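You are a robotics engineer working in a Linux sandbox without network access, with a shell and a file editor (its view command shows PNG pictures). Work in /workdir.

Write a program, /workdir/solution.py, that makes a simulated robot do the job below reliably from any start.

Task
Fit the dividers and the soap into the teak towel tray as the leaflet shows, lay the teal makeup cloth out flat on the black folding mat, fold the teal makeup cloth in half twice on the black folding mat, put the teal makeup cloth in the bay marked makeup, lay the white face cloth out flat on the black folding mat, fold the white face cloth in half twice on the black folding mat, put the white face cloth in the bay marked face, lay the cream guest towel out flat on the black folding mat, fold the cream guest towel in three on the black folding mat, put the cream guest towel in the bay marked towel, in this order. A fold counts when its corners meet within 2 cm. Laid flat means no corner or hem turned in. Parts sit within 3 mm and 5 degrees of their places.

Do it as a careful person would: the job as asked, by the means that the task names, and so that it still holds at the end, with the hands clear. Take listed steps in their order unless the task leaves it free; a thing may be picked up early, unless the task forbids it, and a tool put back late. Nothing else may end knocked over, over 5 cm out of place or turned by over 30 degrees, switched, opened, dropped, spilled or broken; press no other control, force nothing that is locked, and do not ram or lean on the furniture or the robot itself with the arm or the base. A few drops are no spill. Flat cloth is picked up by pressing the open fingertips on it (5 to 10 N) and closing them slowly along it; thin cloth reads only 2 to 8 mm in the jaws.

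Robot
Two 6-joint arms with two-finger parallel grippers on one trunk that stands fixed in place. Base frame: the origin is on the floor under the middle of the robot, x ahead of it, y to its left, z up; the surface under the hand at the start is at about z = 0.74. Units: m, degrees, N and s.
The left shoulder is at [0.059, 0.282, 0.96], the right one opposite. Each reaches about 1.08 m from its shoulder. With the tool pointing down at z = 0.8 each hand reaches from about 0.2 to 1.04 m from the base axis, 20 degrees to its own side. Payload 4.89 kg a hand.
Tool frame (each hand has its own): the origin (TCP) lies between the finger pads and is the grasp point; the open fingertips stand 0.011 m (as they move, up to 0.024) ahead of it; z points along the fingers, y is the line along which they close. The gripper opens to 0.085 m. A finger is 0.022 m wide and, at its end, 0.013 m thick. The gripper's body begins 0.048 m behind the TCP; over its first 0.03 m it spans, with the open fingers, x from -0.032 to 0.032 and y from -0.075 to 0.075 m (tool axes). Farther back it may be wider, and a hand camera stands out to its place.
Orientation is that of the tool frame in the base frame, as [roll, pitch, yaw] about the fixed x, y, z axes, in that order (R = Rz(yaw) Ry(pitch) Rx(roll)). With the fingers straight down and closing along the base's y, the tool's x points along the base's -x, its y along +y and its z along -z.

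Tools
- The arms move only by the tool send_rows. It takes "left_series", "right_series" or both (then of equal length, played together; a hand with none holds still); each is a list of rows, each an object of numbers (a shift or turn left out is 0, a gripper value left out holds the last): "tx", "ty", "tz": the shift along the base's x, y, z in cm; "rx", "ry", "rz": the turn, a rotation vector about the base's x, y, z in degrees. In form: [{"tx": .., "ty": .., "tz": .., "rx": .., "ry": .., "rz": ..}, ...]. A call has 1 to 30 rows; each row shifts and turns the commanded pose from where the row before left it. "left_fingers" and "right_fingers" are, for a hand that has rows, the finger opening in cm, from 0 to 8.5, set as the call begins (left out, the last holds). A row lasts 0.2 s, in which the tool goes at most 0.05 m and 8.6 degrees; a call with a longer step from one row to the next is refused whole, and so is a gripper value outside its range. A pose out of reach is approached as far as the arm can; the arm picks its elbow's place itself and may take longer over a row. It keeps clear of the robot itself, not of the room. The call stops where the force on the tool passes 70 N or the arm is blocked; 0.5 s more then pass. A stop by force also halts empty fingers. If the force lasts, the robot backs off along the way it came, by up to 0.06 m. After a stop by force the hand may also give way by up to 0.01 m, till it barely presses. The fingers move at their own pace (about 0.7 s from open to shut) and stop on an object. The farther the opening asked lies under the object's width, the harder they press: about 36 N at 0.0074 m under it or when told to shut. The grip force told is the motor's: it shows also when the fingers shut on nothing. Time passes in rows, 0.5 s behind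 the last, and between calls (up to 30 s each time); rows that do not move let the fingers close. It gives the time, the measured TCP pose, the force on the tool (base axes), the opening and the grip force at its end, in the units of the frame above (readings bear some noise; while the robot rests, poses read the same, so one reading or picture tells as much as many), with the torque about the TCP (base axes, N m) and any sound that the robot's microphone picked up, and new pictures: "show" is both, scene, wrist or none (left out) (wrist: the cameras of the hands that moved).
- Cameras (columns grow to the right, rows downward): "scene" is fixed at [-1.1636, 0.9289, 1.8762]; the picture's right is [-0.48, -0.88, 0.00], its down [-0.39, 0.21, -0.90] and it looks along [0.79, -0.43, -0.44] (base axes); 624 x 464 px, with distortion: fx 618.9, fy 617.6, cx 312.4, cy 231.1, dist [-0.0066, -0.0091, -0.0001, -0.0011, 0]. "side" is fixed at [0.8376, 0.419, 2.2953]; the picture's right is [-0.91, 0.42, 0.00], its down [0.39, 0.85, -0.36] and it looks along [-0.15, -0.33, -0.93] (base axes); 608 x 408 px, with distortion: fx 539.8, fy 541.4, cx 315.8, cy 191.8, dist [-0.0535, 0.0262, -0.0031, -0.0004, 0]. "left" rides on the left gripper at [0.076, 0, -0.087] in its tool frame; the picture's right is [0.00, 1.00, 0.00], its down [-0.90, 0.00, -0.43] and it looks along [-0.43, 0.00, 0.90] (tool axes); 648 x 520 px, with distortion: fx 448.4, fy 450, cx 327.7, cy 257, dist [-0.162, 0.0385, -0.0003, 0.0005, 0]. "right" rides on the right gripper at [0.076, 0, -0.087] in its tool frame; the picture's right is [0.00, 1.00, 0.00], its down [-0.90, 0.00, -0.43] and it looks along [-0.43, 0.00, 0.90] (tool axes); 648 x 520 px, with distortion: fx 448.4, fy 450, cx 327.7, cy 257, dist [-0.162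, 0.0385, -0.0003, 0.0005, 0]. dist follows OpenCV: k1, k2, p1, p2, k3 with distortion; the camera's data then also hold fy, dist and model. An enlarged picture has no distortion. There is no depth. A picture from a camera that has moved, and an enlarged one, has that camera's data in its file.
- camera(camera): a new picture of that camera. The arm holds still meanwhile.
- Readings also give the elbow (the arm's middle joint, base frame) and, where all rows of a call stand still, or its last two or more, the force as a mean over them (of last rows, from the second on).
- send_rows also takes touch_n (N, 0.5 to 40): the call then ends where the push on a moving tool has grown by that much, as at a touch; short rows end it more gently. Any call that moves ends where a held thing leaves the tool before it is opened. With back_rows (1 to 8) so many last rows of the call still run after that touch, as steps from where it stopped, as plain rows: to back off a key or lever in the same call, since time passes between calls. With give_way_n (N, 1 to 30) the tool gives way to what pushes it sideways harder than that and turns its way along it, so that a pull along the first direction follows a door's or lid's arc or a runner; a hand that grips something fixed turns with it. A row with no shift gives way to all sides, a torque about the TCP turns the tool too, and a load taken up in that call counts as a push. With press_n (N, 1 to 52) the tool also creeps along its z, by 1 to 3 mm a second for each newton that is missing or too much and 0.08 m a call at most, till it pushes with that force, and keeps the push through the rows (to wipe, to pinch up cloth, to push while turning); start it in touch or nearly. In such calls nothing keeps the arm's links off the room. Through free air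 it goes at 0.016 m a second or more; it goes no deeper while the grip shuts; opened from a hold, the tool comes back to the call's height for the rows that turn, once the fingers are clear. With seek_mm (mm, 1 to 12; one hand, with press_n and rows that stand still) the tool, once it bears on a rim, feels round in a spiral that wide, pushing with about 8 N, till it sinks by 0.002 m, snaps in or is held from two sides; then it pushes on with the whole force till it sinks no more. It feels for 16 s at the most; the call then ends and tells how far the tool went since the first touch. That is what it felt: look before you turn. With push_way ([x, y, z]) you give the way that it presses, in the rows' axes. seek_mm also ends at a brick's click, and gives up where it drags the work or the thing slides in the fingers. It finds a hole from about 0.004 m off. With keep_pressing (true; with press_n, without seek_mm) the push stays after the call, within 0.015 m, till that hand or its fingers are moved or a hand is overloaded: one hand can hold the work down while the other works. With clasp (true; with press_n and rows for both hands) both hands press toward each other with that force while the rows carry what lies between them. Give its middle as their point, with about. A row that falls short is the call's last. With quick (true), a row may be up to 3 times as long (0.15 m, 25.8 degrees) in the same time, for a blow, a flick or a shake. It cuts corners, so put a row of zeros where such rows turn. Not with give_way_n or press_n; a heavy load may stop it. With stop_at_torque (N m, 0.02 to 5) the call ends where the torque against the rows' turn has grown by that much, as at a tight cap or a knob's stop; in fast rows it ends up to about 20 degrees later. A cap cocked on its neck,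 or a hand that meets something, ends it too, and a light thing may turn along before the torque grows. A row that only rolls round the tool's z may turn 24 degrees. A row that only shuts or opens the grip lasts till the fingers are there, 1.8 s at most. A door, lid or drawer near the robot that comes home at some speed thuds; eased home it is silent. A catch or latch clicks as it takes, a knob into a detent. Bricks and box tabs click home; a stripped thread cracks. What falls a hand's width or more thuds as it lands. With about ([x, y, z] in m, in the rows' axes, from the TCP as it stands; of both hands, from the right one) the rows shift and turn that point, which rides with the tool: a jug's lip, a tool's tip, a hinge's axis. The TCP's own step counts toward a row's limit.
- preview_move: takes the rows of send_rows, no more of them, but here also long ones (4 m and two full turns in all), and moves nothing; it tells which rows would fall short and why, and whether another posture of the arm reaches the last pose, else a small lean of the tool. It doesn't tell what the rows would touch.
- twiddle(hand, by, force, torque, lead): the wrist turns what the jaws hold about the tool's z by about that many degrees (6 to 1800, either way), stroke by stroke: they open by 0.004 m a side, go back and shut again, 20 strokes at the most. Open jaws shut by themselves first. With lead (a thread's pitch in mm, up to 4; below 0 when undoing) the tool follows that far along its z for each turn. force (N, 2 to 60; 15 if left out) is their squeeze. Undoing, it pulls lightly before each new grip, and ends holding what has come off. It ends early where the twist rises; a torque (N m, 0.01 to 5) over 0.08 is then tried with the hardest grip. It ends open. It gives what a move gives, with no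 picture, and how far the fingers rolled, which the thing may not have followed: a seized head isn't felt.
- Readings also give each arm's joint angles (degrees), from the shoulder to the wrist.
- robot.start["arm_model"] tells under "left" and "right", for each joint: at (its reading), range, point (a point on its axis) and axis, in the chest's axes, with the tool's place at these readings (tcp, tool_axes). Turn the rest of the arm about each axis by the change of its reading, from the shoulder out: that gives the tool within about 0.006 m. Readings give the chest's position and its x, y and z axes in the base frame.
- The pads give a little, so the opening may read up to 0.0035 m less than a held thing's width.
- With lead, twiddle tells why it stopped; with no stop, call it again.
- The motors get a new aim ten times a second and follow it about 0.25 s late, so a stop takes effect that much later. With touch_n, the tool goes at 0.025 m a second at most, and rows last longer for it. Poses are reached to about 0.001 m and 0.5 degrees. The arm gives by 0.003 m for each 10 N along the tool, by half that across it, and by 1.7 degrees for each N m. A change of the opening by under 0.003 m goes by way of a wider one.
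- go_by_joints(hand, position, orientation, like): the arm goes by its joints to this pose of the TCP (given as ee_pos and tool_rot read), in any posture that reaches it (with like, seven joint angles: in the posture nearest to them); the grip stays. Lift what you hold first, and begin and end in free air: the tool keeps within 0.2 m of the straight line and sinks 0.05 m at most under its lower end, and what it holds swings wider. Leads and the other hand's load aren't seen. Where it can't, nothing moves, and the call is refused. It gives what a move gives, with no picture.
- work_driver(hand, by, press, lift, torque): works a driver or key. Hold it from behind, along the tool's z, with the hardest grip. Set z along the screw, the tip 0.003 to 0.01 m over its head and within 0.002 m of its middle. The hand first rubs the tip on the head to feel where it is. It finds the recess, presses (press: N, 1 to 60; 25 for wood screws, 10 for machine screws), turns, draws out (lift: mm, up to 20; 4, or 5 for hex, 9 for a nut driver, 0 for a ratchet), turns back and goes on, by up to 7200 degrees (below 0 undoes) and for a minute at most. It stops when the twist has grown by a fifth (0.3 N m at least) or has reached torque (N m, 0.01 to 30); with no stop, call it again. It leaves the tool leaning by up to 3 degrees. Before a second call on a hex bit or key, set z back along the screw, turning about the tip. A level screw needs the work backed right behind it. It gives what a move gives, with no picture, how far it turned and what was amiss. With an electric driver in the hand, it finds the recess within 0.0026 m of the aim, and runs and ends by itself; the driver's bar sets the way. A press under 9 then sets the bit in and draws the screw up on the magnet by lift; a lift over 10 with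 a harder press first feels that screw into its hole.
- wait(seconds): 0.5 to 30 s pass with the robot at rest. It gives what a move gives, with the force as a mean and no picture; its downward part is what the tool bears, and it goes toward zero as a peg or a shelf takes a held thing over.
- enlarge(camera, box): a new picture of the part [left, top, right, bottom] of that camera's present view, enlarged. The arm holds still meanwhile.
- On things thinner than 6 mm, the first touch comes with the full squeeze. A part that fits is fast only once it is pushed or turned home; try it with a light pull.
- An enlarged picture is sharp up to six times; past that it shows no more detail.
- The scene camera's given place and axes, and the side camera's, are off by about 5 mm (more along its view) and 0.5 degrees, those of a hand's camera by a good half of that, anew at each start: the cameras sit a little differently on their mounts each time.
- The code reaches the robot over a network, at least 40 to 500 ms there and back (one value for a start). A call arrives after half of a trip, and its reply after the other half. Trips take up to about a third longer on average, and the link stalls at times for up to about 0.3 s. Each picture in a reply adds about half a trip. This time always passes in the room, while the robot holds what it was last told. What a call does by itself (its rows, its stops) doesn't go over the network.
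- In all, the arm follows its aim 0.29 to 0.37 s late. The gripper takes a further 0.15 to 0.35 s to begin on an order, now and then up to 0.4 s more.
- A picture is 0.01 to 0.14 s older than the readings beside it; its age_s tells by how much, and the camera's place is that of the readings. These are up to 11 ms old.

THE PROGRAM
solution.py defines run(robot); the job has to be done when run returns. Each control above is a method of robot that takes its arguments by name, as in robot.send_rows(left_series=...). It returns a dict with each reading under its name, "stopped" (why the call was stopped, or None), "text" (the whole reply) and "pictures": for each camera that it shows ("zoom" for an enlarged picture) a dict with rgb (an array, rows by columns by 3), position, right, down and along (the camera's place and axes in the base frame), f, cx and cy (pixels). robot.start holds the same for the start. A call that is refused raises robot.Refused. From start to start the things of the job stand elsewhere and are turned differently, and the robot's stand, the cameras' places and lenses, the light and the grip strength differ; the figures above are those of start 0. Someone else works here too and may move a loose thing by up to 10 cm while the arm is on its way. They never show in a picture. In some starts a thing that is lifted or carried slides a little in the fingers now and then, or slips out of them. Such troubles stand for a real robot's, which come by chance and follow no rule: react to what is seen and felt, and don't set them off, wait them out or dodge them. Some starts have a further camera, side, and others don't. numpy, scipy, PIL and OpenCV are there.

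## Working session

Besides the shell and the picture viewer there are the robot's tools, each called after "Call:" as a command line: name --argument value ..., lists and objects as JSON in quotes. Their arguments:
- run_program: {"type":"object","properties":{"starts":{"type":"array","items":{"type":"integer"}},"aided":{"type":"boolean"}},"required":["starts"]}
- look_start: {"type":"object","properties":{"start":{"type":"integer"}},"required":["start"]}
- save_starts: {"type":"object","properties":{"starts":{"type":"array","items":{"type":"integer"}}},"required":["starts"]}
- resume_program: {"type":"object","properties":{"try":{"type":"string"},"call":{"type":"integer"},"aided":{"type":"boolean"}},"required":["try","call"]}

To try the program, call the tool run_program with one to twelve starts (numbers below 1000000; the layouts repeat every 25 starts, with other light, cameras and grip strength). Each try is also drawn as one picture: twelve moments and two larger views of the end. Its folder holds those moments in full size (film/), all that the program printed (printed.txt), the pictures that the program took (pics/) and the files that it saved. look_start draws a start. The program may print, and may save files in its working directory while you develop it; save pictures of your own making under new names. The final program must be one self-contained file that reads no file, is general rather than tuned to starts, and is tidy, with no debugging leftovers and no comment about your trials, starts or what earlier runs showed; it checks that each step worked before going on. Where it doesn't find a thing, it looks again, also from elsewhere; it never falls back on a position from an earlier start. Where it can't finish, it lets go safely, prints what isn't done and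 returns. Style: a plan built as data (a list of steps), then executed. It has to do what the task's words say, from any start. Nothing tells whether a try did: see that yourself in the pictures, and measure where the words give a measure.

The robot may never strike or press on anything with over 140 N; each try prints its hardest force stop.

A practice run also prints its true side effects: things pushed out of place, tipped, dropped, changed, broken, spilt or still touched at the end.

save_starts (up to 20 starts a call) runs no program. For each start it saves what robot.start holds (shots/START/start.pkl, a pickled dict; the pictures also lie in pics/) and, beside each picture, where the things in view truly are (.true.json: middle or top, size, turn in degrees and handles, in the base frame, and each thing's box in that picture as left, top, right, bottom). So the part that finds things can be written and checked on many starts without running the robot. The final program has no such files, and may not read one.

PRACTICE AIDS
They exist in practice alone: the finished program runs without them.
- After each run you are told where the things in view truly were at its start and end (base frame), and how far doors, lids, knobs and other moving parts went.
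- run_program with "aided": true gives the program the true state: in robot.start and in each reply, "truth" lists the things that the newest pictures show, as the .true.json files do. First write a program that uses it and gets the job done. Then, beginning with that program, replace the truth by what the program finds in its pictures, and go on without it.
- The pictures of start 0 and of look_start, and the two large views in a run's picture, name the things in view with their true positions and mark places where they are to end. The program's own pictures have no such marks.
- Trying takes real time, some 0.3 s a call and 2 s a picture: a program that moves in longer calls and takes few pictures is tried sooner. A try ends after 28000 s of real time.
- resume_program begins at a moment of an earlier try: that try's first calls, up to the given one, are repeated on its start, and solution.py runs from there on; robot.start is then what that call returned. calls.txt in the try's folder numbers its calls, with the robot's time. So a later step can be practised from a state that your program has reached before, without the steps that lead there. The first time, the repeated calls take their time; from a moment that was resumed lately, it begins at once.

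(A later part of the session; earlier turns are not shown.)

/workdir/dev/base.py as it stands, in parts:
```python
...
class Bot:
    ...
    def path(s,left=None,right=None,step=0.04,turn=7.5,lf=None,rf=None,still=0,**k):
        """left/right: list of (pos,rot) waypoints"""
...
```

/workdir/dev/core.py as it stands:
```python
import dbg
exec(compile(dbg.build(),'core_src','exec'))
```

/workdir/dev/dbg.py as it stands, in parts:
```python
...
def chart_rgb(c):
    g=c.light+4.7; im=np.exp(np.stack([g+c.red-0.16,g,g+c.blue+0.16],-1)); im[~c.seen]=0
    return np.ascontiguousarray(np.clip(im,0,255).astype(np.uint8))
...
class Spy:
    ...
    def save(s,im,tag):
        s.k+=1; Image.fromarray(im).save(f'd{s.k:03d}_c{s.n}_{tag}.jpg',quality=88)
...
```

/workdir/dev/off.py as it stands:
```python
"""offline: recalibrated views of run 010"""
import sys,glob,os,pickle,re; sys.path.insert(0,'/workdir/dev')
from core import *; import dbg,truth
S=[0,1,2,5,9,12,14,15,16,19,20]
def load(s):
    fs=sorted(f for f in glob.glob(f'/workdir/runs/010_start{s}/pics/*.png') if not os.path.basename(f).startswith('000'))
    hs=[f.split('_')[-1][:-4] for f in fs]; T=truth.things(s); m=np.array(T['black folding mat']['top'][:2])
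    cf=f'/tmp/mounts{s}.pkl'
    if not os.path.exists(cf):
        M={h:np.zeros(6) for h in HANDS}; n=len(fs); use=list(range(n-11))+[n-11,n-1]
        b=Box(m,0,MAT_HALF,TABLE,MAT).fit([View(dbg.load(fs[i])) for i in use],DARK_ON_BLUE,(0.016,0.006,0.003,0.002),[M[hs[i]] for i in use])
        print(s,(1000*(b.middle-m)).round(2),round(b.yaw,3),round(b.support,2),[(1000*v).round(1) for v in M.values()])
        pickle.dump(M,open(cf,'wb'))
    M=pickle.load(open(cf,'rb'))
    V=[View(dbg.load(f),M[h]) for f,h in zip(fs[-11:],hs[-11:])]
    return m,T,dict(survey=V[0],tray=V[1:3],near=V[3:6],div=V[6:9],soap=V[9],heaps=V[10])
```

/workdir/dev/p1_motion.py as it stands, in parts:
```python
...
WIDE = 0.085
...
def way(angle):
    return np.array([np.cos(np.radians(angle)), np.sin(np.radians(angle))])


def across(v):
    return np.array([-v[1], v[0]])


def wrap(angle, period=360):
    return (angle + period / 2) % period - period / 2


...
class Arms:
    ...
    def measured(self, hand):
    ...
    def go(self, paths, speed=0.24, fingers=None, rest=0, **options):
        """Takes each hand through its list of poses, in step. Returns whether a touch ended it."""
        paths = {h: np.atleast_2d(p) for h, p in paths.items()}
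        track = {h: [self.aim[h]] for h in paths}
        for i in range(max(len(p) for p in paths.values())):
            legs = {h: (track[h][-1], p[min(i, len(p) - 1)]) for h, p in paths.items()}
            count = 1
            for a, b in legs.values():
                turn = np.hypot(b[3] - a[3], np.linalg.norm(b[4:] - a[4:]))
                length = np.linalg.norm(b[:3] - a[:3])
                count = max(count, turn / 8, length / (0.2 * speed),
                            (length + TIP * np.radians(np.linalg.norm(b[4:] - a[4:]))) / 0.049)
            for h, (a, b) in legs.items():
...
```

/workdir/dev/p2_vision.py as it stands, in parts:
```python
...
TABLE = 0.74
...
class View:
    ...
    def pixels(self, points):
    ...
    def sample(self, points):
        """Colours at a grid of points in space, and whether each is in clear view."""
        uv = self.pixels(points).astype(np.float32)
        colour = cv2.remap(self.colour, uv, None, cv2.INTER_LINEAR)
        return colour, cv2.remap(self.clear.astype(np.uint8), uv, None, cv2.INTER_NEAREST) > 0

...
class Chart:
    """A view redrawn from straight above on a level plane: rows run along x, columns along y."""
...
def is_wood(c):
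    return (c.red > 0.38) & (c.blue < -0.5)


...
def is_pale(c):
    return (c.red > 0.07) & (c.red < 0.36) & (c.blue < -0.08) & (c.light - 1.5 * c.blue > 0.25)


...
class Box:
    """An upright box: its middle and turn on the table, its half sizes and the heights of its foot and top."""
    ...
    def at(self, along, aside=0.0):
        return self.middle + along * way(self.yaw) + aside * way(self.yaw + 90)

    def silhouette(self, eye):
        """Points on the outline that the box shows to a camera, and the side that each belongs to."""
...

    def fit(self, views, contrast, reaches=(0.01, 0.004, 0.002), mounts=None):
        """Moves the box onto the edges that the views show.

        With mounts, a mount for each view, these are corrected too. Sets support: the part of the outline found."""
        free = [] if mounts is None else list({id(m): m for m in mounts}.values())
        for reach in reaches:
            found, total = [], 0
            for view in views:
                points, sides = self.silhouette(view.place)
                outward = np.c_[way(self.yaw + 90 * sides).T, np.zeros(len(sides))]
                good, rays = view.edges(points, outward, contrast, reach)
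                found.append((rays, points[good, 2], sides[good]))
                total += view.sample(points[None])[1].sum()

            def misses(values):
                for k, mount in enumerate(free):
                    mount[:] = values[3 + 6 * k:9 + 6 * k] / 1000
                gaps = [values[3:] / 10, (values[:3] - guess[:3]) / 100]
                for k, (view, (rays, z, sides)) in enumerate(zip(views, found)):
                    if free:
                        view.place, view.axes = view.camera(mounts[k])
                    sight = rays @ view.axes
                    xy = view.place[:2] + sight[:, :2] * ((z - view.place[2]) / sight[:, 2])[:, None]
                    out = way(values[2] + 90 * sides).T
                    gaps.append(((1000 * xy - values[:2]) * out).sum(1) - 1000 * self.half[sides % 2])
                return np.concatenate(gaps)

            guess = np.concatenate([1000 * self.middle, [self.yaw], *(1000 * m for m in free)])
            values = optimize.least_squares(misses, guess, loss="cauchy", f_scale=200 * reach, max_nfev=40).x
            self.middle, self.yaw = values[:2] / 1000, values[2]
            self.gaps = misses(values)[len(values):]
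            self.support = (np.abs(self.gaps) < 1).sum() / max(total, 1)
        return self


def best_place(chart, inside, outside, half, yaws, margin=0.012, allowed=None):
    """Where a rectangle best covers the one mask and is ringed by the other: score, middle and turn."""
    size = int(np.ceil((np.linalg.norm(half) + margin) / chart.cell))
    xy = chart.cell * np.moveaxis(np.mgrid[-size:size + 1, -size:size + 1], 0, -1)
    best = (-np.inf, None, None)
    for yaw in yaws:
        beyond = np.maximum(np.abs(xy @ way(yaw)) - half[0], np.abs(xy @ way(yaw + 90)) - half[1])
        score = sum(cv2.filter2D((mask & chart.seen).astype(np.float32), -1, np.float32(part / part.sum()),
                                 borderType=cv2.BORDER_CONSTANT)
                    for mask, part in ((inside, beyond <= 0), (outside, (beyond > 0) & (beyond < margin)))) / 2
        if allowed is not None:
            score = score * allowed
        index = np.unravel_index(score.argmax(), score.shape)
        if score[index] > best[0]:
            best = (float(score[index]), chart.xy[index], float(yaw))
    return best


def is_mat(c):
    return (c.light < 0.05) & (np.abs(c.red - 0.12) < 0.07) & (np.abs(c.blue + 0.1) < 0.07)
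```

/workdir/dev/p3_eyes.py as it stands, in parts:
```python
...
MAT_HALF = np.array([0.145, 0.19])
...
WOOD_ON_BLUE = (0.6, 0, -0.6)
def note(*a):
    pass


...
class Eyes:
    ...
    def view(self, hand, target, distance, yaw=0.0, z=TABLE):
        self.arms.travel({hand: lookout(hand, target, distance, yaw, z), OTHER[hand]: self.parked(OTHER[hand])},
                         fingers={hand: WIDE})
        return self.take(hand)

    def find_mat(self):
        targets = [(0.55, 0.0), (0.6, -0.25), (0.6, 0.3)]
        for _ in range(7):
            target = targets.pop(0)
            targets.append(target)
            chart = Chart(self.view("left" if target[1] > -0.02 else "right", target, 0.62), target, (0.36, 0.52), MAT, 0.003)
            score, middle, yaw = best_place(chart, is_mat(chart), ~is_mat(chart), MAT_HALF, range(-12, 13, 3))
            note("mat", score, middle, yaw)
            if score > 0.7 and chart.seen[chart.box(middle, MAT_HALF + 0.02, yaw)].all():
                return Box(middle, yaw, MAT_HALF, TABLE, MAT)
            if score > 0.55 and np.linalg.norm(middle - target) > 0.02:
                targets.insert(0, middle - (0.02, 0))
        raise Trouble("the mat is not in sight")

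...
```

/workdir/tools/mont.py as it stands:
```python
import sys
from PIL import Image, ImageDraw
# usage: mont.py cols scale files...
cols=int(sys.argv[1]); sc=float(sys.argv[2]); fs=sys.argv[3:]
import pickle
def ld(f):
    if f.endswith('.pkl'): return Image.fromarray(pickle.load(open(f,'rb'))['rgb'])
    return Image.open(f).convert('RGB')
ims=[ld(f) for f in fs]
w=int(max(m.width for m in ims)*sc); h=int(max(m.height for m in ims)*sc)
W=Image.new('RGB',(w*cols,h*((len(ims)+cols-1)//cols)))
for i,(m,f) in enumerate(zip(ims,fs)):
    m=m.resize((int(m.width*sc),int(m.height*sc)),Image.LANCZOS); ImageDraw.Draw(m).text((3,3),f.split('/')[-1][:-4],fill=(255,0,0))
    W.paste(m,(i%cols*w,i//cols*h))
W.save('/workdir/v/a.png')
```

View /workdir/v/a.png

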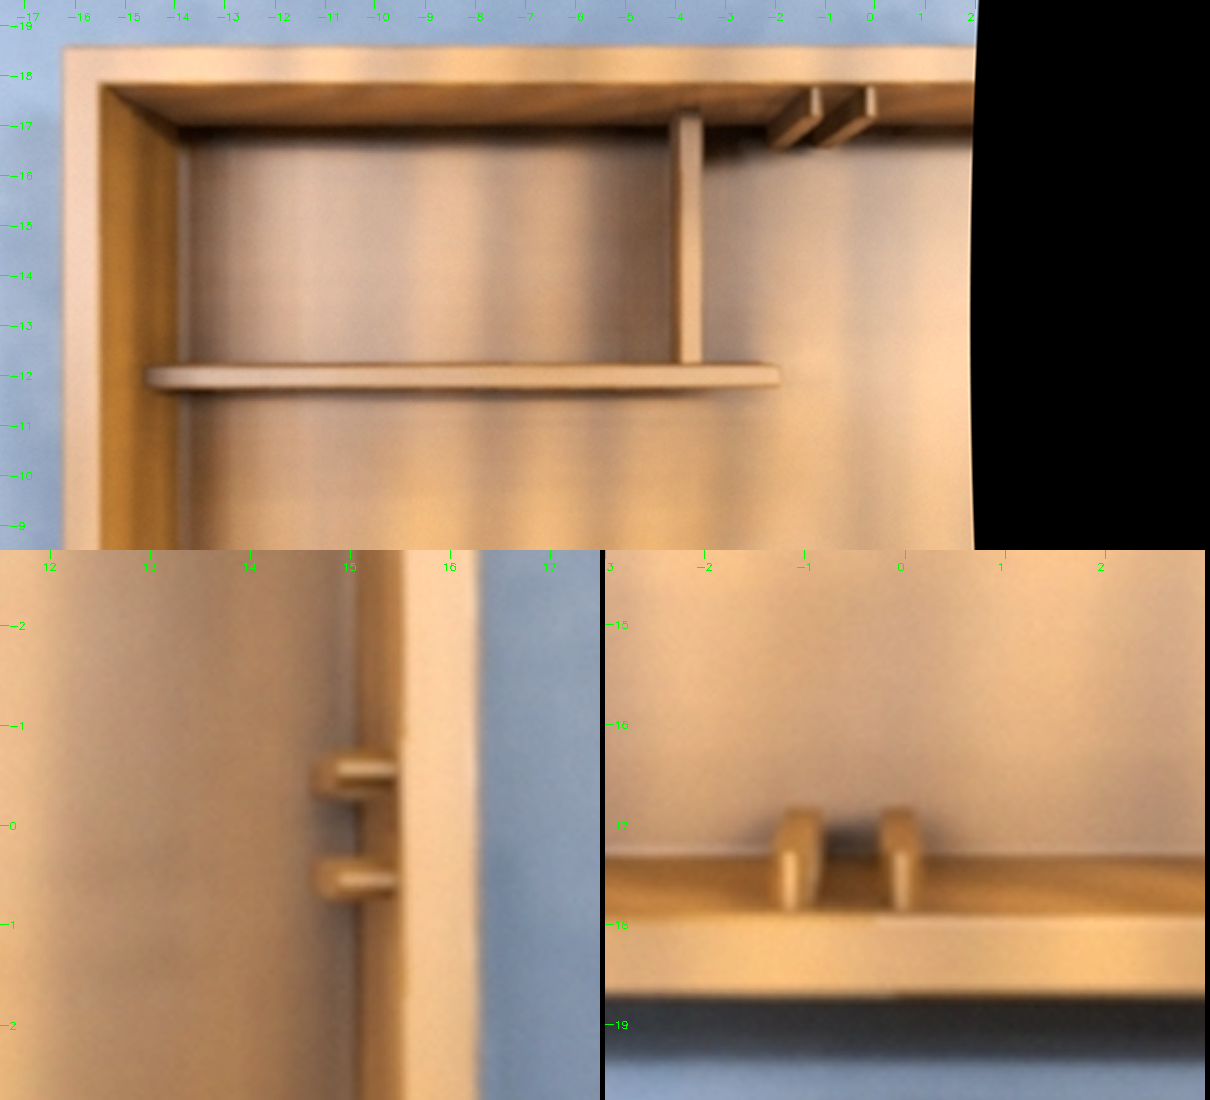

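```bash
cd /workdir; python tools/mont.py 2 0.8 runs/004_start0/pics/{025,026,027,028}_zoom.png; python -c "
from PIL import Image; print(Image.open('/workdir/v/a.png').size)"
```

```text
(1036, 832)
```

View /workdir/v/a.png

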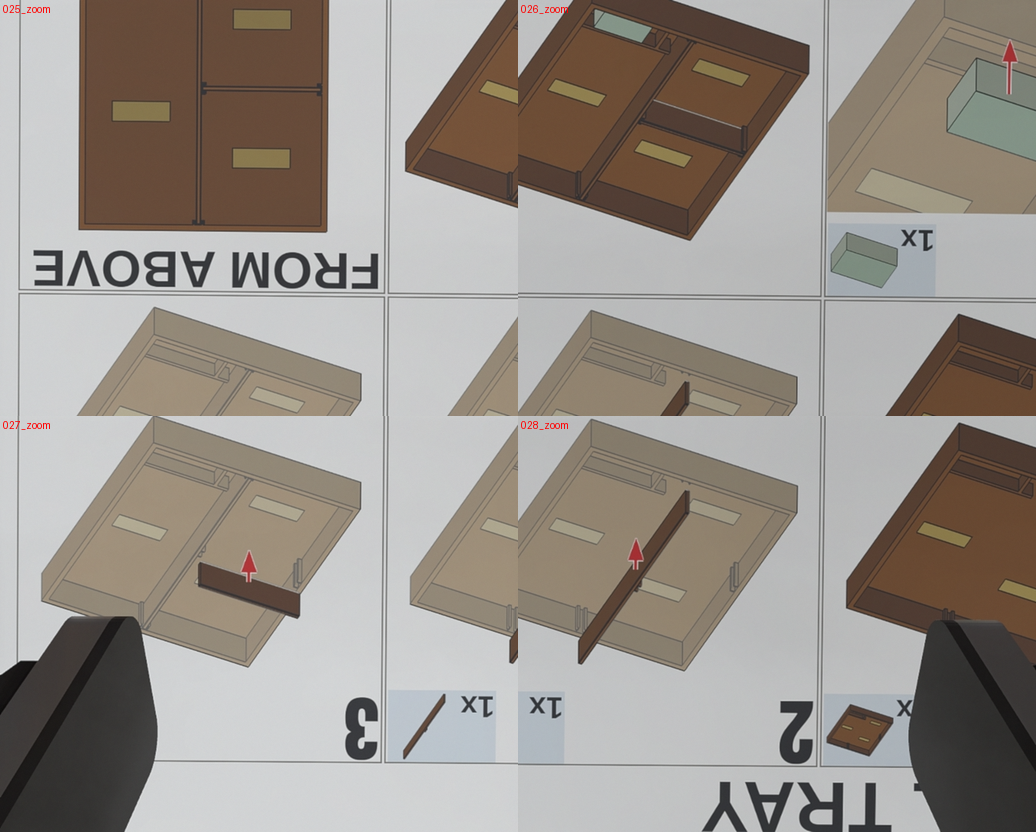

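```bash
cd /workdir; python - <<'E'
import pickle,cv2,numpy as np
from PIL import Image
a=pickle.load(open('runs/004_start0/d1.pkl','rb'))['rgb']; b=pickle.load(open('runs/004_start0/leaf.pkl','rb'))['rgb']
A=cv2.resize(b[60:205,140:270],None,fx=5,fy=5,interpolation=cv2.INTER_CUBIC)
B=cv2.resize(a[305:395,40:200],None,fx=4,fy=4,interpolation=cv2.INTER_CUBIC)
W=Image.new('RGB',(650+640,725)); W.paste(Image.fromarray(A),(0,0)); W.paste(Image.fromarray(B),(650,0)); W.save('v/a.png')
E
```

```text
(no output)
```

View /workdir/v/a.png

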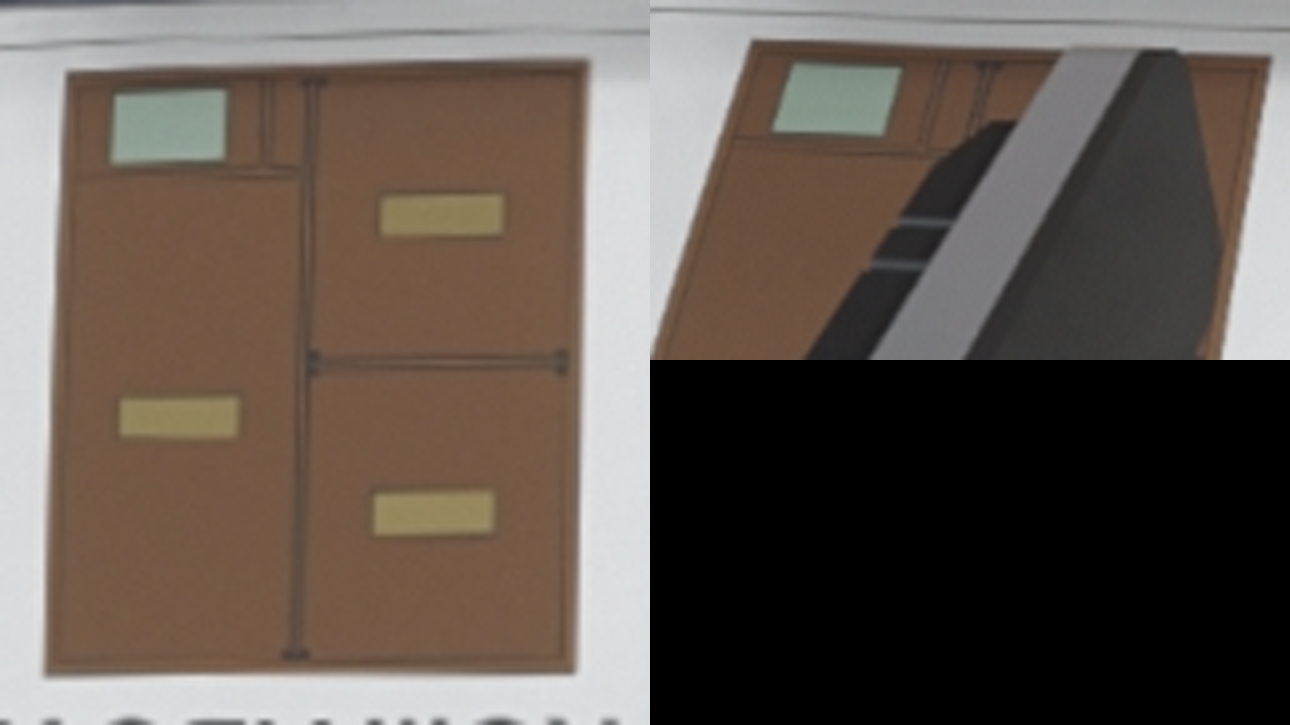

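```bash
cd /workdir; python - <<'E'
import sys; sys.path.insert(0,'/workdir/dev')
from off import *
from PIL import Image
W=Image.new('RGB',(1500,240+3*260))
for i,s in enumerate(S[:7]):
    m,T,V=load(s); c=T['green bath soap']['centre']; ch=Chart(V['soap'],c[:2],(0.06,0.053),0.77,0.0005)
    W.paste(Image.fromarray(dbg.chart_rgb(ch)),(i*214,0))
    y=T['green bath soap']['yaw']; band=ch.box(c[:2],(0.03,0.008),y); rim=ch.box(c[:2],(0.03,0.02),y)&~ch.box(c[:2],(0.03,0.015),y)
    print(s,*[[np.median(x[k]).round(2).item() for x in (ch.light,ch.red,ch.blue)] for k in (band,rim)])
for j,s in enumerate((1,14,15)):
    m,T,V=load(s)
    for i,v in enumerate([V['survey']]+V['div']): W.paste(Image.fromarray(v.rgb).resize((324,260)),(i*330,240+j*260))
W.save('v/a.png')
E
```

```text
0 [0.33000001311302185, -0.10000000149011612, -0.25999999046325684] [0.7300000190734863, 0.11999999731779099, -0.20999999344348907]
1 [0.2199999988079071, -0.15000000596046448, -0.28999999165534973] [0.6700000166893005, 0.11999999731779099, -0.23000000417232513]
2 [0.25, -0.10999999940395355, -0.27000001072883606] [0.6700000166893005, 0.10999999940395355, -0.20999999344348907]
5 [0.3100000023841858, -0.12999999523162842, -0.25] [0.7099999785423279, 0.11999999731779099, -0.1899999976158142]
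9 [0.30000001192092896, -0.14000000059604645, -0.25999999046325684] [0.7200000286102295, 0.12999999523162842, -0.20999999344348907]
12 [0.3199999928474426, -0.11999999731779099, -0.25] [0.7099999785423279, 0.10999999940395355, -0.1899999976158142]
14 [0.28999999165534973, -0.1599999964237213, -0.2800000011920929] [0.7300000190734863, 0.12999999523162842, -0.20999999344348907]
```

View /workdir/v/a.png

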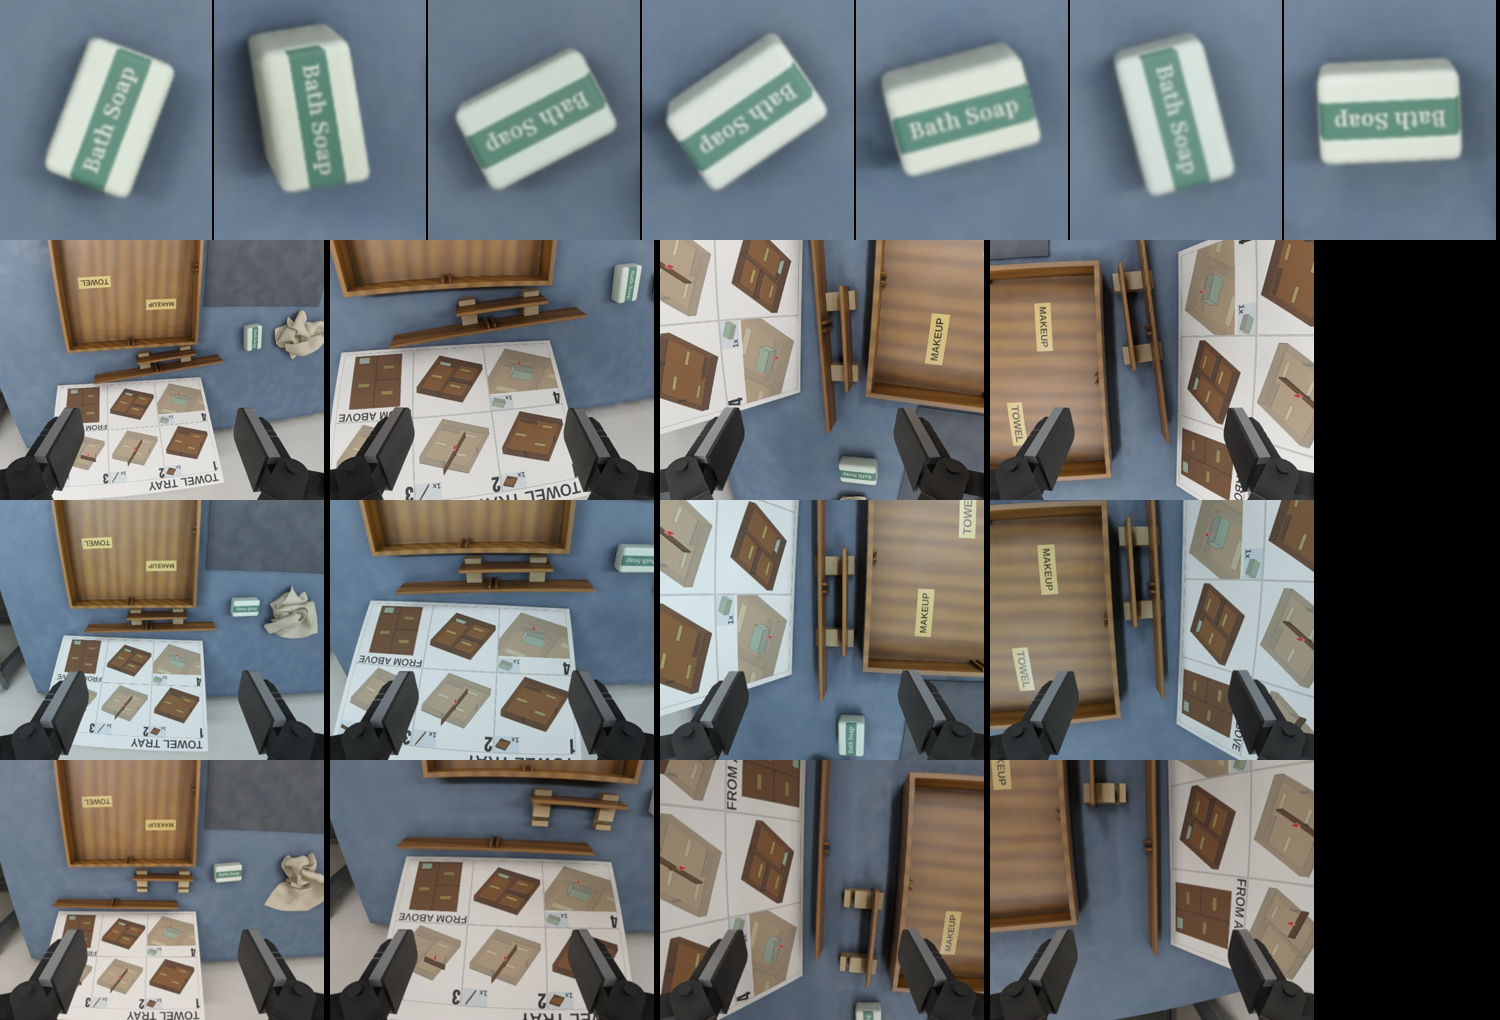

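```bash
cd /workdir; python - <<'E'
s=open('dev/p2_vision.py').read()
a=s.index('def best_place('); b=s.index('def is_mat(')
s=s[:a]+'''def best_place(chart, pattern, yaws, allowed=True):
    """Where a pattern suits the chart best: its score, middle and turn.

    The pattern lists masks, each with the half sizes of the rectangle it should fill and of a hole in that."""
    size = int(max(np.linalg.norm(outer) for _, outer, _ in pattern) / chart.cell) + 1
    xy = chart.cell * np.moveaxis(np.mgrid[-size:size + 1, -size:size + 1], 0, -1)
    best = (-1.0, None, None)
    for yaw in yaws:
        local = np.abs(xy @ np.array([way(yaw), way(yaw + 90)]).T)
        score = 0
        for mask, outer, hole in pattern:
            part = np.float32((local < outer).all(-1) & ~(local < hole).all(-1))
            score += cv2.filter2D(np.float32(mask & chart.seen), -1, part / part.sum(), borderType=cv2.BORDER_CONSTANT)
        score = ndimage.uniform_filter(score, 3) * allowed / len(pattern)
        index = np.unravel_index(score.argmax(), score.shape)
        if score[index] > best[0]:
            best = (float(score[index]), chart.xy[index], float(yaw))
    return best


def ringed(mask, half, gap=0.0):
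    """The pattern of a rectangle of that mask with none of it round about."""
    return [(mask, half, 0), (~mask, np.add(half, gap + 0.01), np.add(half, gap))]


'''+s[b:]
s=s.replace('''    def fit(self, views, contrast, reaches=(0.01, 0.004, 0.002), mounts=None):
        """Moves the box onto the edges that the views show.

        With mounts, a mount for each view, these are corrected too. Sets support: the part of the outline found."""''','''    def fit(self, views, contrast, reaches=(0.01, 0.004, 0.002), mounts=None, rise=0.0001):
        """Moves the box onto the edges that the views show, and up or down by about rise.

        With mounts, one for each view, these are corrected too. Sets support: the part of the outline found."""''')
s=s.replace('''                    mount[:] = values[3 + 6 * k:9 + 6 * k] / 1000
                gaps = [values[3:] / 10, (values[:3] - guess[:3]) / 100]''','''                    mount[:] = values[4 + 6 * k:10 + 6 * k] / 1000
                gaps = [(values[:3] - guess[:3]) / 100, [(values[3] + 1000 * (self.top - top)) / (3000 * rise)], values[4:] / 10]''')
s=s.replace("((z - view.place[2]) / sight[:, 2])","((z + values[3] / 1000 - view.place[2]) / sight[:, 2])")
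s=s.replace("[1000 * self.middle, [self.yaw], *","[1000 * self.middle, [self.yaw, 0], *")
s=s.replace('''            self.middle, self.yaw = values[:2] / 1000, values[2]
            self.gaps = misses(values)[len(values):]
''','''            self.gaps = misses(values)[len(values):]
            self.middle, self.yaw = values[:2] / 1000, values[2]
            self.foot, self.top = self.foot + values[3] / 1000, self.top + values[3] / 1000
''')
s=s.replace('''        for reach in reaches:
            found, total = [], 0''','''        top = self.top
        for reach in reaches:
            found, total = [], 0''')
open('dev/p2_vision.py','w').write(s)
s=open('dev/p3_eyes.py').read()
s=s.replace("best_place(chart, is_mat(chart), ~is_mat(chart), MAT_HALF, range(-12, 13, 3))","best_place(chart, ringed(is_mat(chart), MAT_HALF), range(-12, 13, 3))")
open('dev/p3_eyes.py','w').write(s)

s=open('dev/p1_motion.py').read()
s=s.replace('''        track = {h: [self.aim[h]] for h in paths}
''','''        still = {h: (p == self.aim[h]).all() for h, p in paths.items()}
        track = {h: [self.aim[h] if still[h] else self.measured(h)] for h in paths}
''')
open('dev/p1_motion.py','w').write(s)
E
cat > dev/p4_parts.py <<'E'


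# ---------------------------------------------------------------- the tray and its parts

TRAY_HALF = np.array([0.187, 0.163])
TRAY_FLOOR, TRAY_RIM = 0.746, 0.792
GREEN_ON_WHITE = (-1, 0, 0)


class Part:
    """A part's size, and its place and turn in the tray as the leaflet shows them."""

    def __init__(self, name, size, seat, turn):
        self.name, self.seat, self.turn = name, seat, turn
        self.length, self.width, self.height = size


class Divider(Part):
    depth, opening = 0.021, 0.018

    def __init__(self, name, length, seat, turn, ribbed):
        super().__init__(name, (length, 0.006, 0.046), seat, turn)
        self.ribbed = ribbed
        self.holds = [(along, twist, 0.006) for along in ((-0.023, 0.023, -0.06, 0.06) if ribbed else (0, -0.02, 0.02))
                      for twist in (0, 180)]

    def spot(self, view, around, tray):
        chart = Chart(view, around, (0.2, 0.32), TABLE + 0.026, 0.002)
        outside = ~chart.box(tray.middle, TRAY_HALF + 0.01, tray.yaw)
        score, middle, yaw = best_place(chart, ringed(is_wood(chart), (self.length / 2, 0.003), 0.012),
                                        np.arange(0, 180, 0.7 / self.length), outside)
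        return score, Box(middle, yaw, (self.length / 2, self.width / 2), TABLE + 0.003, TABLE + 0.003 + self.height)

    def close_look(self, box):
        yaw = wrap(box.yaw - 20, 180) + 20
        return box.middle - 0.22 * self.length * way(yaw), 0.2 + 0.45 * self.length, yaw

    def measure(self, box, view):
        box.fit([view], WOOD_ON_BLUE, (0.012, 0.005, 0.003, 0.002), rise=0.004)
        if self.ribbed:
            woodness = []
            for side in (1, -1):
                z = box.foot if side * (view.place[:2] - box.middle) @ way(box.yaw + 90) > 0.003 else box.top - 0.004
                ribs = [[[*box.at(along, side * 0.0065), z] for along in (-0.006, -0.005, 0.005, 0.006)]]
                woodness.append((view.sample(np.array(ribs))[0] @ (0, 1, -1)).mean())
            note("ribs", woodness)
            box.yaw += 180 * (woodness[1] > woodness[0])
        return box


class Soap(Part):
    depth, opening, ribbed = 0.023, WIDE, False
    holds = [(0, 90, 0.072), (0, -90, 0.072), (0, 0, 0.046), (0, 180, 0.046)]

    def spot(self, view, around, tray, half=(0.24, 0.32), z=TABLE):
        chart = Chart(view, around, half, z + self.height, 0.0015)
        green = ndimage.binary_closing((chart.red < 0) & (chart.blue < -0.14), iterations=2)
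        score, middle, yaw = best_place(chart, [(green, (0.036, 0.008), 0), (is_pale(chart), (0.034, 0.02), (1, 0.012))],
                                        range(0, 180, 5))
        return score, Box(middle, yaw, (0.036, 0.0098), z + self.height, z + self.height)

    def close_look(self, box):
        return box.middle, 0.26, 0

    def measure(self, box, view):
        score, box = self.spot(view, box.middle, None, (0.15, 0.15), box.top - self.height)
        box.fit([view], GREEN_ON_WHITE, (0.003, 0.002))
        box.support *= score > 0.75
        return box


LONG = Divider("long divider", 0.357, (0, -0.006), 0, True)
SHORT = Divider("short divider", 0.157, (0, 0.076), 90, False)
SOAP = Soap("soap", (0.072, 0.046, 0.03), (-0.150, -0.096), 90)
E
python - <<'E'
import sys,time; sys.path.insert(0,'/workdir/dev')
from off import *
import core; core.note=lambda *a: print('     ',*a,end='')
for s in S:
    m,T,V=load(s); t=Box(m+(0.043,-0.38),0,TRAY_HALF,TABLE,TRAY_RIM); print(s,end=' ')
    for p,n,vs in ((LONG,'long divider',V['div']),(SOAP,'green bath soap',[V['soap']])):
        c=np.array(T[n]['centre'][:2]); t0=time.time()
        sc,b=p.spot(V['survey'],t.middle+(0.25,0.0 if p is LONG else 0.25),t); print(f'{n[:4]} sc{sc:.2f} {(1000*(b.middle-c)).round()} {wrap(b.yaw-T[n]["yaw"],180):.1f} {time.time()-t0:.1f}s',end=' | ')
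        for v in vs[-2:]:
            import copy; k=p.measure(copy.deepcopy(b),v); print(f'{(1000*(k.middle-c)).round(1)} {wrap(k.yaw-T[n]["yaw"],180):.1f} y{k.yaw:.0f} z{k.top:.4f} s{k.support:.2f}',end=' | ')
        print()
E
```

```text
0 long sc1.00 [7. 0.] -0.8 3.2s |       ribs [np.float64(0.9208056256175041), np.float64(0.1386150075122714)][ 2.7 -0. ] -0.4 y91 z0.8023 s0.90 |       ribs [np.float64(0.5101337414234877), np.float64(0.15071362722665071)][  5.6 -10.8] -0.3 y91 z0.7680 s0.98 | 
gree sc0.97 [-1.  0.] 1.0 1.2s | [0.6 1.7] 1.4 y160 z0.7700 s0.68 | 
1 long sc0.99 [ 7. -2.] 0.1 2.9s |       ribs [np.float64(0.4600033483002335), np.float64(0.03683950251433998)][ 9.9 15.3] -0.3 y96 z0.7667 s0.86 |       ribs [np.float64(0.4308960188063793), np.float64(0.09195932559669018)][ 7.4 -9.9] -0.3 y96 z0.7703 s0.89 | 
gree sc0.96 [-2. -3.] 1.0 1.4s | [-0.8 -1.7] 0.2 y9 z0.7700 s0.76 | 
2 long sc0.98 [4. 5.] -1.0 3.6s |       ribs [np.float64(0.2736569957341999), np.float64(0.0753850108012557)][ 3.3 12.8] 0.2 y101 z0.7648 s0.87 |       ribs [np.float64(0.44012562138959765), np.float64(0.05878894403576851)][ 11.6 -10.5] 0.2 y101 z0.7702 s0.79 | 
gree sc0.95 [ 1. -1.] -2.0 1.8s | [ 1.1 -0.3] 0.3 y117 z0.7700 s0.79 | 
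5 long sc1.00 [ 6. -2.] 1.1 3.1s |       ribs [np.float64(0.03638757253065705), np.float64(0.11444161273539066)][4.5 7.1] 0.3 y273 z0.7781 s0.88 |       ribs [np.float64(0.06824557262007147), np.float64(0.1216582478955388)][ 4.3 -5.6] 0.2 y273 z0.7781 s0.87 | 
gree sc0.97 [-1. -1.] 0.0 1.3s | [-0.4 -1.8] -0.5 y125 z0.7700 s0.66 | 
9 long sc1.00 [7. 1.] 0.2 2.8s |       ribs [np.float64(0.24190430622547865), np.float64(0.05622407083865255)][ 7.4 16.3] -0.2 y92 z0.7635 s0.81 |       ribs [np.float64(0.6835526451468468), np.float64(0.03935509268194437)][ 4.6 -0.5] -0.1 y92 z0.7861 s0.82 | 
gree sc0.96 [-1. -1.] 0.0 1.4s | [-0.6  2.3] -0.1 y105 z0.7700 s0.74 | 
12 long sc0.99 [ 3. -3.] 1.2 3.9s |       ribs [np.float64(0.3044962213607505), np.float64(0.1771994587033987)][ 9.7 13.1] 0.2 y89 z0.7612 s0.98 |       ribs [np.float64(0.3529373734490946), np.float64(0.1672867201268673)][  8.7 -10.1] 0.1 y89 z0.7660 s0.97 | 
gree sc0.96 [-1. -2.] 0.0 1.5s | [ 0.2 -0.2] -1.4 y14 z0.7700 s0.63 | 
14 long sc0.99 [5. 1.] -0.8 2.2s |       ribs [np.float64(0.14566060539800674), np.float64(0.12273783888667822)][5.8 8.1] 0.1 y91 z0.7739 s0.88 |       ribs [np.float64(0.4339786456548609), np.float64(0.10812084190547466)][  7.3 -11.5] 0.1 y91 z0.7685 s0.80 | 
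gree sc0.96 [-1. -0.] 2.0 0.9s | [-0.7  1.2] 0.4 y93 z0.7700 s0.74 | 
15 long sc0.98 [1. 0.] -0.8 2.6s |       ribs [np.float64(0.29790925793349743), np.float64(0.18141658417880535)][ 5.8 10. ] 0.1 y89 z0.7663 s0.98 |       ribs [np.float64(0.3667925118934363), np.float64(0.19165071099996567)][  7.  -11.9] 0.1 y89 z0.7650 s0.98 | 
gree sc0.96 [-1. -2.] -1.0 0.9s | [-1.3 -1.7] -1.5 y94 z0.7700 s0.68 | 
16 long sc1.00 [ 7. -0.] -0.6 3.9s |       ribs [np.float64(0.2300717632751912), np.float64(0.03269308106973767)][6.6 8.6] -0.1 y83 z0.7728 s0.86 |       ribs [np.float64(0.08627687866101041), np.float64(0.10228481329977512)][ 5.  -5.9] -0.1 y263 z0.7789 s0.87 | 
gree sc0.97 [ 0. -1.] 0.0 1.5s | [ 2.  -0.2] 0.1 y155 z0.7700 s0.61 | 
19 long sc0.99 [7. 1.] 0.2 2.5s |       ribs [np.float64(0.23440496250987053), np.float64(0.10819379333406687)][ 7.7 10.4] -0.5 y91 z0.7730 s0.82 |       ribs [np.float64(0.8504796773195267), np.float64(0.1360292248427868)][5.9 1. ] -0.5 y91 z0.7575 s0.80 | 
gree sc0.95 [1. 2.] 0.0 0.9s | [-1.2 -2. ] -0.2 y-0 z0.7700 s0.74 | 
20 long sc1.00 [7. 1.] -0.7 2.8s |       ribs [np.float64(0.019989254884421825), np.float64(0.10747786238789558)][5.6 6.7] -0.0 y265 z0.7783 s0.87 |       ribs [np.float64(0.37955564819276333), np.float64(0.09414065349847078)][  4.  -10.3] 0.0 y85 z0.7701 s0.88 | 
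gree sc0.96 [ 2. -1.] 2.0 0.9s | [1.  0.3] -0.3 y93 z0.7700 s0.71 | 
```

```bash
cd /workdir; python - <<'E'
s=open('dev/p2_vision.py').read()
s=s.replace(''', mounts=None, rise=0.0001):
        """Moves the box onto the edges that the views show, and up or down by about rise.
''',''', mounts=None):
        """Moves the box onto the edges that the views show.
''')
s=s.replace('''values[4 + 6 * k:10 + 6 * k] / 1000
                gaps = [(values[:3] - guess[:3]) / 100, [(values[3] + 1000 * (self.top - top)) / (3000 * rise)], values[4:] / 10]''','''values[3 + 6 * k:9 + 6 * k] / 1000
                gaps = [(values[:3] - guess[:3]) / 100, values[3:] / 10]''')
s=s.replace("((z + values[3] / 1000 - view.place[2]) / sight[:, 2])","((z - view.place[2]) / sight[:, 2])").replace("[self.yaw, 0]","[self.yaw]")
s=s.replace("            self.foot, self.top = self.foot + values[3] / 1000, self.top + values[3] / 1000\n","").replace("        top = self.top\n","")
open('dev/p2_vision.py','w').write(s)
s=open('dev/p4_parts.py').read()
s=s.replace(", rise=0.004","").replace('''        yaw = wrap(box.yaw - 20, 180) + 20
        return box.middle - 0.22 * self.length * way(yaw), 0.2 + 0.45 * self.length, yaw''','''        return box.middle, 0.2 + 0.4 * self.length, wrap(box.yaw + 90, 180)''')
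open('dev/p4_parts.py','w').write(s)
E
cat > /tmp/t.py <<'E'
import sys,time,copy; sys.path.insert(0,'/workdir/dev')
from off import *
from PIL import Image
import core; core.note=lambda *a: print('',np.round(a[1],2),end='')
W=Image.new('RGB',(1500,11*90))
for j,s in enumerate(S):
    m,T,V=load(s); t=Box(m+(0.043,-0.38),0,TRAY_HALF,TABLE,TRAY_RIM); print(s,end=' ')
    n='long divider'; c=np.array(T[n]['centre'][:2]); u=way(T[n]['yaw']); c=c+0.003*across(u)
    b=Box(c+(0.004,0.003),T[n]['yaw']+0.8,(0.1785,0.003),0.743,0.789)
    for v in V['div']:
        k=LONG.measure(copy.deepcopy(b),v); d=1000*(k.middle-c); print(f'al{d@u:.1f} sd{d@across(u):.1f} {wrap(k.yaw-T[n]["yaw"],180):.1f} y{k.yaw%360:.0f} s{k.support:.2f}',end=' | ')
    v=V['div'][0]; k=LONG.measure(copy.deepcopy(b),v); im=cv2.resize(v.rgb,None,fx=3,fy=3,interpolation=cv2.INTER_CUBIC)
    P=v.pixels(k.silhouette(v.place)[0])*3+1
    for p in P: cv2.circle(im,tuple(p.round().astype(int)),1,(0,255,0),-1)
    for i,a in enumerate((-0.15,0,0.15)):
        p=(v.pixels([*k.at(a),0.77])*3).astype(int); W.paste(Image.fromarray(im).crop((p[0]-200,p[1]-45,p[0]+200,p[1]+45)),(i*410,j*90))
    print()
W.crop((0,0,1230,540)).save('v/a.png')
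E
python /tmp/t.py
```

```text
0  [0.09 0.64]al-0.6 sd0.2 -0.3 y91 s0.71 |  [0.14 0.95]al-0.3 sd-0.2 -0.4 y91 s0.97 |  [0.12 0.96]al-0.4 sd1.6 -0.4 y91 s0.98 |  [0.09 0.64]
1  [0.15 0.77]al1.3 sd-0.5 -0.3 y96 s0.56 |  [0.02 0.92]al1.1 sd0.2 -0.3 y96 s0.54 |  [0.08 0.63]al1.1 sd0.3 -0.3 y96 s0.89 |  [0.15 0.77]
2  [0.12 0.76]al-0.9 sd0.6 0.2 y101 s0.56 |  [0.06 0.72]al0.2 sd-0.8 0.3 y101 s0.89 |  [0.03 0.8 ]al0.8 sd2.6 0.1 y101 s0.79 |  [0.12 0.76]
5  [0.07 0.64]al-1.0 sd-0.4 0.3 y93 s0.56 |  [0.11 0.73]al-1.0 sd0.6 0.3 y93 s0.89 |  [0.14 0.82]al-0.3 sd-0.2 0.3 y93 s0.88 |  [0.07 0.64]
9  [0.06 0.62]al-1.4 sd-0.8 -0.1 y92 s0.56 |  [0.   0.76]al-0.5 sd-0.7 0.0 y92 s0.71 |  [0.06 0.82]al-0.9 sd1.3 -0.1 y92 s0.83 |  [0.06 0.62]
12  [0.2  0.25]al2.1 sd-1.6 0.2 y89 s0.50 |  [0.11 0.31]al2.8 sd-0.4 0.5 y89 s0.75 |  [0.1  0.49]al-2.0 sd1.1 -0.0 y89 s0.97 |  [0.2  0.25]
14  [0.12 0.66]al0.0 sd-1.1 0.2 y91 s0.56 |  [0.11 0.83]al0.1 sd0.2 0.2 y91 s0.83 |  [0.08 0.79]al-0.4 sd-0.2 0.0 y91 s0.81 |  [0.12 0.66]
15  [0.15 0.45]al1.7 sd-2.4 0.1 y89 s0.50 |  [0.15 0.43]al1.9 sd-1.4 0.2 y89 s0.96 |  [0.13 0.23]al-2.4 sd-1.4 -0.1 y89 s0.85 |  [0.15 0.45]
16  [0.08 0.77]al-1.0 sd0.9 -0.1 y83 s0.56 |  [0.06 0.89]al-0.4 sd0.5 -0.1 y83 s0.88 |  [0.09 0.86]al-0.0 sd1.6 -0.1 y83 s0.88 |  [0.08 0.77]
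19  [0.09 0.75]al0.7 sd-0.2 -0.5 y92 s0.56 |  [0.09 0.94]al-0.8 sd1.7 -0.4 y92 s0.80 |  [0.13 0.74]al-0.1 sd-2.3 -0.5 y92 s0.76 |  [0.09 0.75]
20  [0.06 0.79]al-0.3 sd0.5 -0.0 y85 s0.56 |  [0.08 0.75]al-1.2 sd0.9 -0.0 y85 s0.87 |  [0.1  0.78]al-0.1 sd-0.3 0.0 y85 s0.89 |  [0.06 0.79]
```

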